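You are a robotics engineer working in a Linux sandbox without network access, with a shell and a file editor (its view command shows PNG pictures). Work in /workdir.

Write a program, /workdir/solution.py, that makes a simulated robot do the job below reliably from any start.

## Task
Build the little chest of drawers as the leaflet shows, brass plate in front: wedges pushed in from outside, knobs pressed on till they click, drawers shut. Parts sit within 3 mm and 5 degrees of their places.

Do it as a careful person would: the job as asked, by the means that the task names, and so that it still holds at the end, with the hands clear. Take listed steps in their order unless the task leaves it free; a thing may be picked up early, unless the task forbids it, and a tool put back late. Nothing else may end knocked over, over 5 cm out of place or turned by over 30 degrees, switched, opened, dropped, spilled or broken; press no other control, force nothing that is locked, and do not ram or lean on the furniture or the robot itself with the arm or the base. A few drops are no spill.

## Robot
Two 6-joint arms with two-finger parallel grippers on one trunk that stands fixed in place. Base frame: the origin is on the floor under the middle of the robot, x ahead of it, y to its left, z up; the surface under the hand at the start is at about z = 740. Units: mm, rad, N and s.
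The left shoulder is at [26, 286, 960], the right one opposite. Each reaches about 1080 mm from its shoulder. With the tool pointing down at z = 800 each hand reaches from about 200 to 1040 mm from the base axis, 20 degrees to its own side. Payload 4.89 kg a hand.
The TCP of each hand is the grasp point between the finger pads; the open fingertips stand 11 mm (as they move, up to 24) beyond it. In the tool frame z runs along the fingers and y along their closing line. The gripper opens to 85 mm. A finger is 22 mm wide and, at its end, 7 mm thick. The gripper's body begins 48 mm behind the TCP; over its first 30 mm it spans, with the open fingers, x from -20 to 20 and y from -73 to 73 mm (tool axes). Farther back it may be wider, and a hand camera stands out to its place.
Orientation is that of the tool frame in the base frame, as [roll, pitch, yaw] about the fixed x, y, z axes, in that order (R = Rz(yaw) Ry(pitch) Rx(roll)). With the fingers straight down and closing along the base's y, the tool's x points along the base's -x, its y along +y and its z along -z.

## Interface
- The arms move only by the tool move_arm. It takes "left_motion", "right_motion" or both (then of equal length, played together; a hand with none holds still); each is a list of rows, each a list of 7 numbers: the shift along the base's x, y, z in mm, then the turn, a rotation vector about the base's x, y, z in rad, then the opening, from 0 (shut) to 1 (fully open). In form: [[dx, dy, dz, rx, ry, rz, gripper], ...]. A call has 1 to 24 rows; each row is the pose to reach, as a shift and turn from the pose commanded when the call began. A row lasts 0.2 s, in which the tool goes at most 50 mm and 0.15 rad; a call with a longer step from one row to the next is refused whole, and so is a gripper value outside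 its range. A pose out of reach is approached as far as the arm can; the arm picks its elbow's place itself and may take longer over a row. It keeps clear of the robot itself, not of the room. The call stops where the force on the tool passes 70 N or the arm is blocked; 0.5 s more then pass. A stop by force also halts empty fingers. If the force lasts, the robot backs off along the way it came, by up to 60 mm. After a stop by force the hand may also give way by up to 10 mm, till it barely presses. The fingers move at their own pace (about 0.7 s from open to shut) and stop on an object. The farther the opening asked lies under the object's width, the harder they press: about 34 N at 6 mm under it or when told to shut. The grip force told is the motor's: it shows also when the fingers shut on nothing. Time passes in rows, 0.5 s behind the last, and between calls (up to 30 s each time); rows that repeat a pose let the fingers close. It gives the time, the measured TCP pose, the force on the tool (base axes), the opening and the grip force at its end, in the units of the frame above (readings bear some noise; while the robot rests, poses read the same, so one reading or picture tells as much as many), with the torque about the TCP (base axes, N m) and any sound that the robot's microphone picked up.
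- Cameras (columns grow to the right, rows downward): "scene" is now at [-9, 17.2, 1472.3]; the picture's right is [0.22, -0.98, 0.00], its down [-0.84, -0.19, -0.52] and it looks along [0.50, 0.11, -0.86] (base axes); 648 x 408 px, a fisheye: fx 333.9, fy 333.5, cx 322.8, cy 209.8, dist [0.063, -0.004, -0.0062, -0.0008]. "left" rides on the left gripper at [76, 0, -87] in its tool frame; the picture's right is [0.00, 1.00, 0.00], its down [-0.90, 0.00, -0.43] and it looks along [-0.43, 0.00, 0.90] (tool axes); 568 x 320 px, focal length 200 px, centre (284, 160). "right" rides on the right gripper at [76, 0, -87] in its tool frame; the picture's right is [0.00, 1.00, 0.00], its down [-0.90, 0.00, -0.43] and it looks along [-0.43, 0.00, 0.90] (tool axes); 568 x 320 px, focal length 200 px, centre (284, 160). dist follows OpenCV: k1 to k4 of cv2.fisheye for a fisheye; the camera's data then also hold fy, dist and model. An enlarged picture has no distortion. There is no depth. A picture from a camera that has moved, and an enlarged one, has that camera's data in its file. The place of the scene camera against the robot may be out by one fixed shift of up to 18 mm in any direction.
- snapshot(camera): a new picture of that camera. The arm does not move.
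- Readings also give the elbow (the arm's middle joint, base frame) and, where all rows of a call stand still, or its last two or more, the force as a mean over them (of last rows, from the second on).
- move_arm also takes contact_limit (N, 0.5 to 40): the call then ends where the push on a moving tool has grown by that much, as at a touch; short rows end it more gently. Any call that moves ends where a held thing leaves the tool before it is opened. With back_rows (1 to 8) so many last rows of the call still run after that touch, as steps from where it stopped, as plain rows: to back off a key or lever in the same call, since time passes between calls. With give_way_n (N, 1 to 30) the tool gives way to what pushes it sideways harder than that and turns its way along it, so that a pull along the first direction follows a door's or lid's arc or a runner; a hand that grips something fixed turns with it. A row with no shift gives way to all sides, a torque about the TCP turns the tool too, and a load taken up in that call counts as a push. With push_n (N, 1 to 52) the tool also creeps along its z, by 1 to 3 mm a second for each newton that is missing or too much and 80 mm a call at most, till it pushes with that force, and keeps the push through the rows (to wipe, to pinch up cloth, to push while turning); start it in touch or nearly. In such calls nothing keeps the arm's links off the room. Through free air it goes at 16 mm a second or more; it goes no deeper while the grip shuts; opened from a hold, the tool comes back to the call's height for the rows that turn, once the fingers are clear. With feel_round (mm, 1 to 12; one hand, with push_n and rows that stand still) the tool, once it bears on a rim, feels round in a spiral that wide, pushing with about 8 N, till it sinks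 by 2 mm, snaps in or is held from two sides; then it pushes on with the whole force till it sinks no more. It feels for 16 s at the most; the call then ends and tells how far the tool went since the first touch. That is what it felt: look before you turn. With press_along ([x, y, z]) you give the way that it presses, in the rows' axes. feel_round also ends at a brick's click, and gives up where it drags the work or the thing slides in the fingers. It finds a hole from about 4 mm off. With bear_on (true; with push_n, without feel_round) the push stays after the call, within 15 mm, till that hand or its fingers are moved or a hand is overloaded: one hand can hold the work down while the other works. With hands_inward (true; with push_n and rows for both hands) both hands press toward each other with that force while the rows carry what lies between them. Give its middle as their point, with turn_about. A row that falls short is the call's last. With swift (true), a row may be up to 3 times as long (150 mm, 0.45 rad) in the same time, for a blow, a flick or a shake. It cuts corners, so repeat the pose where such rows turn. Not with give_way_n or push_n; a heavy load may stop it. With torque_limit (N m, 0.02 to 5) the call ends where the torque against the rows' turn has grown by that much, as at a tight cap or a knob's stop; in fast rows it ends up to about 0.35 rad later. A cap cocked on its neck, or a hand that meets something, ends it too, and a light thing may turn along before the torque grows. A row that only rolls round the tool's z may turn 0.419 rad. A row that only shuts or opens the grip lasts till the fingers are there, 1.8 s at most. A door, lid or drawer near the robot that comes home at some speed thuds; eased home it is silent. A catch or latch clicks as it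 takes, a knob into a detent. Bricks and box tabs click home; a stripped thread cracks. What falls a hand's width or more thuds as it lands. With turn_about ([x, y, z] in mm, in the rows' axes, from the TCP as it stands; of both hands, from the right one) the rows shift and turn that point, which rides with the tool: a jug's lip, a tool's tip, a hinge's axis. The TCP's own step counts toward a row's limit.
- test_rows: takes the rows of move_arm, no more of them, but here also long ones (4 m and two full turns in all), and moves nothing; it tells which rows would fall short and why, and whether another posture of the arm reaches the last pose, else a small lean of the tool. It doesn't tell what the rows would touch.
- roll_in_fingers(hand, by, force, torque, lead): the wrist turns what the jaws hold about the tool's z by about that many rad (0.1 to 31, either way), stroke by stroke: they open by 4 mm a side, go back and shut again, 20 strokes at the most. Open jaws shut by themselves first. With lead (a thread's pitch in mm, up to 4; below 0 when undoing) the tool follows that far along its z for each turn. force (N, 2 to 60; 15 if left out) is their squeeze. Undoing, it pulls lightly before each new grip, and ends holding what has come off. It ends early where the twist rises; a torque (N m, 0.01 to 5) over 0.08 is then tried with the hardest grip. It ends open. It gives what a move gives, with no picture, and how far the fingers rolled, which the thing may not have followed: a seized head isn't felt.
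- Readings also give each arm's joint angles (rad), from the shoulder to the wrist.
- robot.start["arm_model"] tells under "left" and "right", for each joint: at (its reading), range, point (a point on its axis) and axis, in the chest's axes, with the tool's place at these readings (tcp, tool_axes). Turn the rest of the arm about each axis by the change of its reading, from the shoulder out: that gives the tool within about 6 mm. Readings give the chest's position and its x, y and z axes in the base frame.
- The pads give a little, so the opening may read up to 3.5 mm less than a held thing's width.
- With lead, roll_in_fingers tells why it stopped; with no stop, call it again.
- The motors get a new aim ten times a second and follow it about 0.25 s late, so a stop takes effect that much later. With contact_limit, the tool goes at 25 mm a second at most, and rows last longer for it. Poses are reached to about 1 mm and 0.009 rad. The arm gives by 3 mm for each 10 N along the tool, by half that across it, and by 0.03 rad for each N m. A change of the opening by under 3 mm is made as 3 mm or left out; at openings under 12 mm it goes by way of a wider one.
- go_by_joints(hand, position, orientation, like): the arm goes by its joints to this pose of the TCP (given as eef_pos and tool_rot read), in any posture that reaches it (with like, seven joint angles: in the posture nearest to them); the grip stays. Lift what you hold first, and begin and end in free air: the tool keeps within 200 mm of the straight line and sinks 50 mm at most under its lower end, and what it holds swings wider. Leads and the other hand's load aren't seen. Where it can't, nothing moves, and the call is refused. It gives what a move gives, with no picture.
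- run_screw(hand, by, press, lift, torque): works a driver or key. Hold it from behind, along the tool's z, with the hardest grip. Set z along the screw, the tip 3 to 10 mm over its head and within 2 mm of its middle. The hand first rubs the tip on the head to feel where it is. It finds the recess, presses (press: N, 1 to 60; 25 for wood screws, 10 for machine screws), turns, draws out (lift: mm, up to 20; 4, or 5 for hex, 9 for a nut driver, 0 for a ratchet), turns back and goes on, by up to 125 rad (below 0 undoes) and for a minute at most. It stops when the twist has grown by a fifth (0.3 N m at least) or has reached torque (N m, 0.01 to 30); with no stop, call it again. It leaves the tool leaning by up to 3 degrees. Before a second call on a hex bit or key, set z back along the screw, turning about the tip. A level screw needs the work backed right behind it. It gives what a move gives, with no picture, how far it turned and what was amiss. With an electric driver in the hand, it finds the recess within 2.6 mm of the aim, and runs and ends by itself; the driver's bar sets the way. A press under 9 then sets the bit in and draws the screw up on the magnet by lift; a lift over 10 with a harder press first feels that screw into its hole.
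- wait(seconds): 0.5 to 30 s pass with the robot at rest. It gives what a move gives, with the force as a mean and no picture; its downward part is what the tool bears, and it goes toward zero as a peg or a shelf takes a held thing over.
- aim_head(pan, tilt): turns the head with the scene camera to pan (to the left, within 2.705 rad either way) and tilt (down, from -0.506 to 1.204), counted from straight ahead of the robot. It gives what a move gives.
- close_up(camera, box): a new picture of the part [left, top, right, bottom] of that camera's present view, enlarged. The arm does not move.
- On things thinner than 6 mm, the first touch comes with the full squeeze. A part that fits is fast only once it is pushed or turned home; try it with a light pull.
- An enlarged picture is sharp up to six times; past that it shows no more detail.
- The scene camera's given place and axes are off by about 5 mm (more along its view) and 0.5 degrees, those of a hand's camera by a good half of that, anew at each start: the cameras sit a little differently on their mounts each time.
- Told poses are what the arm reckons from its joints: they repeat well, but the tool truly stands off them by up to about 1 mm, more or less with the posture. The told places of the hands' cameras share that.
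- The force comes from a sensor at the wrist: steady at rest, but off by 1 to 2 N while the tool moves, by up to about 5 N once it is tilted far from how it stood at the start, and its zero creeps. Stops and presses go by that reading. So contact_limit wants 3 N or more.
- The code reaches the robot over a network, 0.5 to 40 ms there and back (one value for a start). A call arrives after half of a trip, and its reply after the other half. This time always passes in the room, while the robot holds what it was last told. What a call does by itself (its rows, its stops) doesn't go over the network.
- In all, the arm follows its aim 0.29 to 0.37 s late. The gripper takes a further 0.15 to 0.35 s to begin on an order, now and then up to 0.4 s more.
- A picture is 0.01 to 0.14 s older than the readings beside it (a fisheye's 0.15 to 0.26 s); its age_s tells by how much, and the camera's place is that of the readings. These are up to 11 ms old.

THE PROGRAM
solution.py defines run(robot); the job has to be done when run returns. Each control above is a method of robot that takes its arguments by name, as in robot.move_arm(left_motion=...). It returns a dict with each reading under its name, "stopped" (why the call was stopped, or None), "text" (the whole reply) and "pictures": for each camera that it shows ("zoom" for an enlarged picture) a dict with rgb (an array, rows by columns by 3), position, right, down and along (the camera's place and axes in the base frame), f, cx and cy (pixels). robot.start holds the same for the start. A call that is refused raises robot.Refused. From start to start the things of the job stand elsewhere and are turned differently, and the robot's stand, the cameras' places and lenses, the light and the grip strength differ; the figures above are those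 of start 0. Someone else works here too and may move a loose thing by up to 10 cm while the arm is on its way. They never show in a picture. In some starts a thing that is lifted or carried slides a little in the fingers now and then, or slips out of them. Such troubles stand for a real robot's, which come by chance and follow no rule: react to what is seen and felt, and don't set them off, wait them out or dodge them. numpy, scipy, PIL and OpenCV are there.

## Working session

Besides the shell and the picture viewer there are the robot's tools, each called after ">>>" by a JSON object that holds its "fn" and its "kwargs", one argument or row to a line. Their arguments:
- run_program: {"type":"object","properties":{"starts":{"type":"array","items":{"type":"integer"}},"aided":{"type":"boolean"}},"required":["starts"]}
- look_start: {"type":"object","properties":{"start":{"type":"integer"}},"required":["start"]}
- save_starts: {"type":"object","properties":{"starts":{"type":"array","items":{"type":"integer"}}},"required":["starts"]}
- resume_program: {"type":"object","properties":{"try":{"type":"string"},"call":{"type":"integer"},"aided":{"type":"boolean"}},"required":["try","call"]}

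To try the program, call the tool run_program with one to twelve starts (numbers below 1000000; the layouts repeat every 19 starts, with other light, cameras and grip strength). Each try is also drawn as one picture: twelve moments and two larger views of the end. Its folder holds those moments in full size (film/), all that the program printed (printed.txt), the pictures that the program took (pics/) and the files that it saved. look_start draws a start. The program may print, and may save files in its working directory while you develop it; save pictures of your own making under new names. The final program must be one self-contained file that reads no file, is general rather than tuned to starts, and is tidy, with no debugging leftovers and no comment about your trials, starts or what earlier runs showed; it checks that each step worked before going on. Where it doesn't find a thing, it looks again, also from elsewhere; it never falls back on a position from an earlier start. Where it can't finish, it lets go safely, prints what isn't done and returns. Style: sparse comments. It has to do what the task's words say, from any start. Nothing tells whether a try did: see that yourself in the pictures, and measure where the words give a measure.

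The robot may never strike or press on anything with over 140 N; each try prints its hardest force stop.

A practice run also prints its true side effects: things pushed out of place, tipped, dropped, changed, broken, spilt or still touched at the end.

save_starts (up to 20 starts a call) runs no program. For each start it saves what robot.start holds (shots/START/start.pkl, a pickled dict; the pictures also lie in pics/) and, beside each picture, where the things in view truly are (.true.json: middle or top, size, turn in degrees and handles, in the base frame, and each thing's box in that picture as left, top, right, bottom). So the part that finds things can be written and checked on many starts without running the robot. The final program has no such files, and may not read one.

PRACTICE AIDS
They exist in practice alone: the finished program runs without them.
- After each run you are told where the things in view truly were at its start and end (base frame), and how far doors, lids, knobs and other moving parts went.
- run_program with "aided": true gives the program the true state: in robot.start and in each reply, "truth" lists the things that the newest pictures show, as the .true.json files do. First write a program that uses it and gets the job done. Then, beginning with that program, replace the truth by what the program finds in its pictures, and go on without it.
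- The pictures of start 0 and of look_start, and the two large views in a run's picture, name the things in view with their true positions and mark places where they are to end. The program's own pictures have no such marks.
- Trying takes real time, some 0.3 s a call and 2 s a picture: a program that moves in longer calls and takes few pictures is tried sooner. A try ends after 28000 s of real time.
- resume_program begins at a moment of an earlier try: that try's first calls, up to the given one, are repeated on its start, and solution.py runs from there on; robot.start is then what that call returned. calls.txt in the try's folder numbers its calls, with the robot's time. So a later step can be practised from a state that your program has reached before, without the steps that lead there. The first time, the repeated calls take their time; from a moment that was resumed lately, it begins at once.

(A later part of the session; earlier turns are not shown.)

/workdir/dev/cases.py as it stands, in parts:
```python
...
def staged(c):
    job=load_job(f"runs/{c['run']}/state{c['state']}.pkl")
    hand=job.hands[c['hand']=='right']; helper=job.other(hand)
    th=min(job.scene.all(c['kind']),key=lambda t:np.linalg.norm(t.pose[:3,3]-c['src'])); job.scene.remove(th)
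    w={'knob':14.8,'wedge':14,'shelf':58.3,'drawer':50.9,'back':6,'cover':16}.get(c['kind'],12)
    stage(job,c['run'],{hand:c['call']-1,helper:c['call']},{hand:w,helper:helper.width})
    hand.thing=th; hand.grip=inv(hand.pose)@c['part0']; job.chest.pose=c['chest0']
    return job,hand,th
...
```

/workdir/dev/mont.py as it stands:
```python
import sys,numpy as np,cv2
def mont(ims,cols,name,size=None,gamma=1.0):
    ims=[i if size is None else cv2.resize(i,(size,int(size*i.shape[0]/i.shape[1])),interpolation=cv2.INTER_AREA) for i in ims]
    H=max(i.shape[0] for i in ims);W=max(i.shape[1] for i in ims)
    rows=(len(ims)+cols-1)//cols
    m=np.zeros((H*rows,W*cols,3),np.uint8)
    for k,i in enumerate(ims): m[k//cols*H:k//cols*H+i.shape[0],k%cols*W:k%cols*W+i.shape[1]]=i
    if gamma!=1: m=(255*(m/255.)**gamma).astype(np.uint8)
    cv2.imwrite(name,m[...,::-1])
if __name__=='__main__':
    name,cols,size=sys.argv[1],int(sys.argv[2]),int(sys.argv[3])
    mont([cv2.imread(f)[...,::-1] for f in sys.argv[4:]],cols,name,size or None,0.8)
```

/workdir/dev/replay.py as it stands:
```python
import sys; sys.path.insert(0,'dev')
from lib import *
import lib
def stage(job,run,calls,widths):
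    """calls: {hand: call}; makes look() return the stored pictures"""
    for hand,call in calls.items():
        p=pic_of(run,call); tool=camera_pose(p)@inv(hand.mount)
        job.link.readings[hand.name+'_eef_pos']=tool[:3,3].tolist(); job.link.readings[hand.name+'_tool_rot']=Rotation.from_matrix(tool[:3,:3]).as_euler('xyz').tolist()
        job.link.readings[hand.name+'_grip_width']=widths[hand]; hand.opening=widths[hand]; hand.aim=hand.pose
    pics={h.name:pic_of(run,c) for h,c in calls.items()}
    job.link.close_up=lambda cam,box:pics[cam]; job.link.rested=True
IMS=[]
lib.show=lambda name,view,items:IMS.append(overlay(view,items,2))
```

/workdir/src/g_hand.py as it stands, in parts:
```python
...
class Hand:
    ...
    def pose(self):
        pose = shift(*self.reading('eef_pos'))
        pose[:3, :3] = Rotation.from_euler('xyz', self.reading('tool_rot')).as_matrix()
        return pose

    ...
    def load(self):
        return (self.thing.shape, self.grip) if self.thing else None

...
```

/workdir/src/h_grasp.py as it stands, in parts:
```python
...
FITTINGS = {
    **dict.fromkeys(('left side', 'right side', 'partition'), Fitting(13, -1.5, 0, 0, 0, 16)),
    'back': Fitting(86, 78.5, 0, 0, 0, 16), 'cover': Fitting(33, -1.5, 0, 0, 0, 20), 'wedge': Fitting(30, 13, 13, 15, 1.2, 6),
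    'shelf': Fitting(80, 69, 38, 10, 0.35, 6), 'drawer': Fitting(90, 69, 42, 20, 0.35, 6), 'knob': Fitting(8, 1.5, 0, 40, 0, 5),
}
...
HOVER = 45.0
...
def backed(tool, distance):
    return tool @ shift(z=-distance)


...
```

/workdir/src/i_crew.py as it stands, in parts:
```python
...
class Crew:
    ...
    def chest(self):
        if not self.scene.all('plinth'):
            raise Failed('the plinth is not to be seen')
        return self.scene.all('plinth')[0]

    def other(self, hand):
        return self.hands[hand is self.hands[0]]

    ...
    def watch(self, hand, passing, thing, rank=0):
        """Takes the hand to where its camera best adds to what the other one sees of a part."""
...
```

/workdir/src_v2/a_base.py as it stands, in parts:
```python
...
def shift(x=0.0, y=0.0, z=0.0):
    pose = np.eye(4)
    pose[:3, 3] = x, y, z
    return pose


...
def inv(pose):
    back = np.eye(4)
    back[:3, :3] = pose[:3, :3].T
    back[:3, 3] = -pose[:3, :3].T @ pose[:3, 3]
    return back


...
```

View /workdir/pics/m.png

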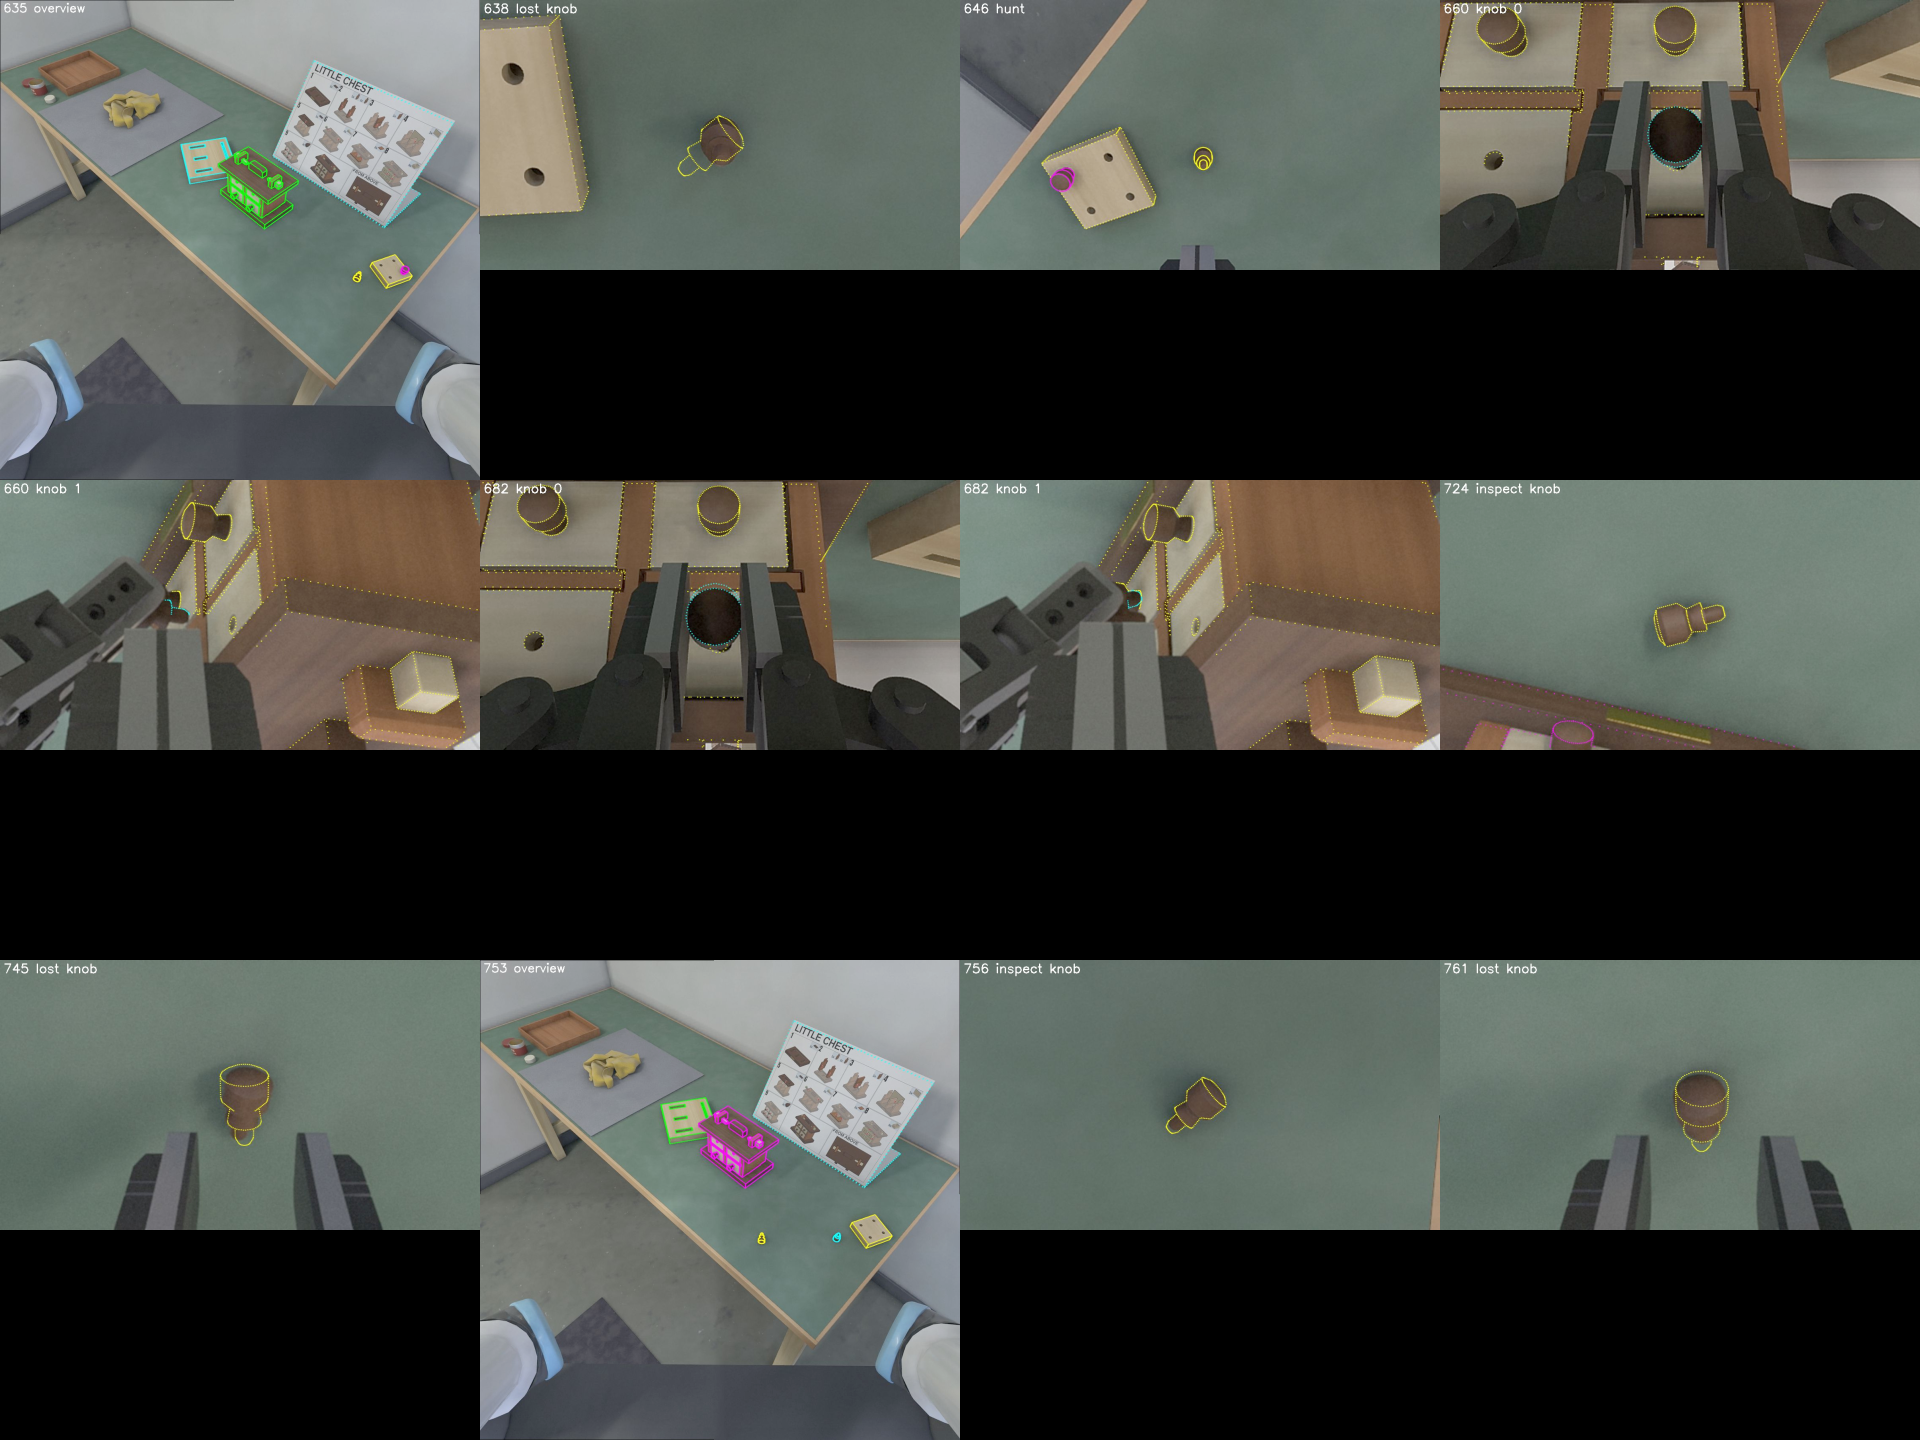

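```bash
cd /workdir; cat > dev/t35.py <<'E'
from cases import *
lib.show=lambda *a:None
cs=pickle.load(open('data/cases020.pkl','rb'))
cs=[c for c in cs if c['nth']==1]
rng=np.random.default_rng(0)
cs=[c for c in cs if c['kind']=='knob'][::4]+[c for c in cs if c['kind']!='knob'][::9]
for c in cs:
    job,hand,th=staged(c); helper=job.other(hand); kind,slot,way=job.steps[0]; f=FITTINGS[kind]
    tool=lambda short: job.chest.pose@shift(*(Z*f.play-way*short))@slot@inv(hand.grip)
    passing=[hand.pose,tool(f.short),backed(tool(f.short),HOVER)]
    job.travel=lambda *a:None; job.park=lambda *a:None
    out=[]
    for w in (0,45,85):
        job.link.readings[helper.name+'_grip_width']=w; helper.opening=w
        lib.note=lambda *a:out.append(f'{w}: {a[1]} {a[2][:1]}')
        t=time.time(); job.watch(helper,passing,th)
    print(c['run'],c['call'],c['kind'],*out,round(time.time()-t,1),sep='  ')
E
timeout 550 python3 dev/t35.py
```

```text
020_start58  558  knob  0: 8 [0.21]  45: 13 [0.2]  85: 13 [0.19]  1.0
020_start59  534  knob  0: 5 [0.19]  45: 12 [0.19]  85: 12 [0.19]  1.0
020_start60  565  knob  0: 6 [0.22]  45: 13 [0.21]  85: 13 [0.19]  1.0
020_start62  572  knob  0: 4 [0.18]  45: 12 [0.18]  85: 12 [0.18]  0.8
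020_start63  559  knob  0: 5 [0.15]  45: 12 [0.14]  85: 12 [0.12]  0.6
020_start64  547  knob  0: 6 [0.23]  45: 10 [0.21]  85: 10 [0.19]  0.5
020_start66  534  knob  0: 3 [0.18]  45: 13 [0.17]  85: 13 [0.16]  1.0
020_start67  529  knob  0: 2 [-0.01]  45: 6 [-0.01]  85: 6 [-0.01]  0.7
020_start68  593  knob  0: 2 [0.17]  45: 6 [0.17]  85: 7 [0.16]  0.7
020_start69  600  knob  0: 4 [0.25]  45: 7 [0.21]  85: 7 [0.19]  0.6
020_start75  633  knob  0: 5 [0.26]  45: 13 [0.26]  85: 13 [0.26]  1.0
020_start58  71  left side  0: 14 [-1.15]  45: 14 [-1.25]  85: 14 [-1.25]  0.4
020_start58  411  drawer  0: 14 [-1.53]  45: 14 [-1.57]  85: 15 [-1.57]  0.5
020_start59  206  wedge  0: 11 [-0.81]  45: 14 [-0.81]  85: 14 [-0.81]  0.4
020_start60  97  right side  0: 15 [-0.95]  45: 15 [-1.06]  85: 15 [-1.06]  0.6
020_start60  451  drawer  0: 14 [-1.39]  45: 15 [-1.44]  85: 15 [-1.44]  0.6
020_start62  289  wedge  0: 15 [-0.76]  45: 28 [-0.76]  85: 28 [-0.76]  0.8
020_start63  123  partition  0: 10 [-0.95]  45: 10 [-1.01]  85: 10 [-1.01]  0.6
020_start63  487  drawer  0: 9 [-1.61]  45: 7 [-1.44]  85: 12 [-1.63]  0.7
020_start64  292  shelf  0: 8 [-1.21]  45: 12 [-1.21]  85: 12 [-1.21]  0.6
020_start66  152  back  0: 15 [-1.02]  45: 14 [-0.99]  85: 19 [-1.12]  0.5
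020_start66  498  drawer  0: 10 [-1.32]  45: 10 [-1.41]  85: 10 [-1.43]  0.4
020_start67  350  shelf  0: 7 [-1.13]  45: 12 [-1.13]  85: 12 [-1.13]  0.5
020_start68  215  cover  0: 11 [-1.34]  45: 11 [-1.34]  85: 11 [-1.35]  0.4
020_start69  68  left side  0: 21 [-1.48]  45: 21 [-1.5]  85: 21 [-1.53]  0.6
020_start69  423  drawer  0: 11 [-1.54]  45: 16 [-1.58]  85: 18 [-1.58]  0.5
020_start75  98  right side  0: 27 [-0.9]  45: 27 [-1.07]  85: 27 [-1.07]  0.8
020_start75  417  drawer  0: 13 [-1.37]  45: 20 [-1.42]  85: 20 [-1.42]  0.6
```

```bash
cd /workdir; grep TRUE runs/020_start68/log.txt | tail -3 | cut -c1-420; grep -v TRUE runs/020_start68/log.txt | awk '/SETBACK at call 647/{f=1} f' | grep -v ' fit ' | cut -c1-140 | head -12;  grep -v TRUE runs/020_start68/log.txt | awk '/== call 736/{f=1} f' | cut -c1-140 | head -24; cd runs/020_start68; ls seen/*.jpg | awk -F/ '$2>"0640" && $2<"0770"{printf "%s ",$2}'; ls
```

```text
      TRUE [737.0, 116.0, 749.0] -123.0 left s[-64.1, 1.3, 51.0] right [63.8, 0.9, 51.0] partit[-0.3, -5.0, 34.0] backbo[-0.4, 39.1, 39.0] shelf[32.4, -4.0, 41.0] shelf[-31.9, -4.1, 41.0] cover [0.0, 0.0, 99.0] tusk w[-62.1, 0.2, 101.0] tusk w[62.1, -0.2, 101.0] small [-31.9, -4.1, 18.0] small [-31.9, -4.1, 63.0] small [31.6, -4.5, 18.0] small [32.4, -4.0, 63.0] drawer[-32.2, -49.5, 18.0] drawer[32.1, -49.5, 18.0]
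      TRUE [737.0, 116.0, 749.0] -123.0 left s[-64.1, 1.3, 51.0] right [63.8, 0.9, 51.0] partit[-0.3, -5.0, 34.0] backbo[-0.4, 39.1, 39.0] shelf[32.4, -4.0, 41.0] shelf[-31.9, -4.1, 41.0] cover [0.0, 0.0, 99.0] tusk w[-62.1, 0.2, 101.0] tusk w[62.1, -0.2, 101.0] small [-31.9, -4.1, 18.0] small [-31.9, -4.1, 63.0] small [31.6, -4.5, 18.0] small [32.4, -4.0, 63.0] drawer[-32.2, -49.5, 18.0] drawer[32.1, -49.5, 18.0]
      TRUE [737.0, 116.0, 749.0] -123.0 left s[-64.1, 1.3, 51.0] right [63.8, 0.9, 51.0] partit[-0.3, -5.0, 34.0] backbo[-0.4, 39.1, 39.0] shelf[32.4, -4.0, 41.0] shelf[-31.9, -4.1, 41.0] cover [0.0, 0.0, 99.0] tusk w[-62.1, 0.2, 101.0] tusk w[62.1, -0.2, 101.0] small [-31.9, -4.1, 18.0] small [-31.9, -4.1, 63.0] small [31.6, -4.5, 18.0] small [32.4, -4.0, 63.0] drawer[-32.2, -49.5, 18.0] drawer[32.1, -49.5, 18.0]
SETBACK at call 647 Failed the knob is not to be seen | measure:1698 < seat:2037 < mount:2094
missing {} gone []
  inspect knob 0.17 172 [-0.33  1.03  0.01 -0.    0.    4.75]
  in chest knob [0.27]
== call 666 clock 1181.1 real 2127 cpu 210: knob
take knob left 2.46 [ 604.53 -239.07  757.84]
  inspect knob 0.85 126 [-0.52  0.3   0.18 -0.03  0.01 -0.  ]
  at grasp [ 0.17 -0.01 -0.51] [ 1.2 -4.5 -1.1]
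  width 14.4 [ 1.4 -4.1 -0.9]
  watch 10 [0.24 0.27 0.27]
  measure [ 1.1 -0.8 -3.3  1.5  2.3 -0. ] [-0.6  0.   0.7] [ 0.7  0.6 -0.3]
  steady [ 0.9   0.55 -2.24] [-6.7 -2.  32.9] 20.0
== call 736 clock 1332.1 real 2507 cpu 246: knob
SETBACK at call 736 Failed there is no way to take the knob | fetch:1947 < mount:2089
missing {} gone ['knob']
  inspect knob 0.16 175 [-0.24  2.27 -0.04 -0.    0.01  9.33]
  in chest knob [0.07]
== call 833 clock 1522.9 real 2730 cpu 268: knob
SETBACK at call 833 Failed no knob is to be seen | fetch:1942 < mount:2089
missing {'knob': 1} gone []
  in chest knob [0.08]
== call 926 clock 1706.5 real 2915 cpu 290: knob
SETBACK at call 926 Failed no knob is to be seen | fetch:1942 < mount:2089
missing {'knob': 1} gone []
  in chest knob [0.05]
== call 1020 clock 1888.7 real 3085 cpu 310: knob
SETBACK at call 1020 Failed no knob is to be seen | fetch:1942 < mount:2089
missing {'knob': 1} gone []
  in chest knob [0.08]
== call 1114 clock 2073.7 real 3267 cpu 334: knob
SETBACK at call 1114 Failed no knob is to be seen | fetch:1942 < mount:2089
missing {'knob': 1} gone []
  in chest knob [0.07]
== call 1209 clock 2255.4 real 3465 cpu 352: knob
SETBACK at call 1209 Failed no knob is to be seen | fetch:1942 < mount:2089
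missing {'knob': 1} gone []
0647_lost_knob_0.jpg 0647_lost_knob_1.jpg 0657_overview.jpg 0660_lost_knob.jpg 0663_in_chest.jpg 0666_hunt.jpg 0669_inspect_knob.jpg 0682_knob_0.jpg 0682_knob_1.jpg 0700_knob_0.jpg 0700_knob_1.jpg 0705_inspect_knob.jpg 0719_knob_0.jpg 0719_knob_1.jpg 0736_knob_0.jpg 0736_knob_1.jpg 0745_overview.jpg 0748_lost_knob.jpg 0751_in_chest.jpg 0754_hunt.jpg 0757_hunt.jpg 0761_hunt.jpg 0764_hunt.jpg 0767_hunt.jpg calls.txt
film
film.png
log.txt
pics
printed.txt
seen
solution.py
state1020.pkl
state109.pkl
state1114.pkl
state1209.pkl
state1303.pkl
state137.pkl
state1397.pkl
state183.pkl
state203.pkl
state222.pkl
state270.pkl
state315.pkl
state353.pkl
state395.pkl
state433.pkl
state471.pkl
state508.pkl
state545.pkl
state55.pkl
state575.pkl
state666.pkl
state700.pkl
state736.pkl
state81.pkl
state833.pkl
state926.pkl
```

```bash
cd /workdir/runs/020_start68/seen; python3 /workdir/dev/mont.py /workdir/pics/m.png 3 600 0657_overview.jpg 0660_lost_knob.jpg 0666_hunt.jpg 0748_lost_knob.jpg 0754_hunt.jpg 0757_hunt.jpg
```

```text
(no output)
```

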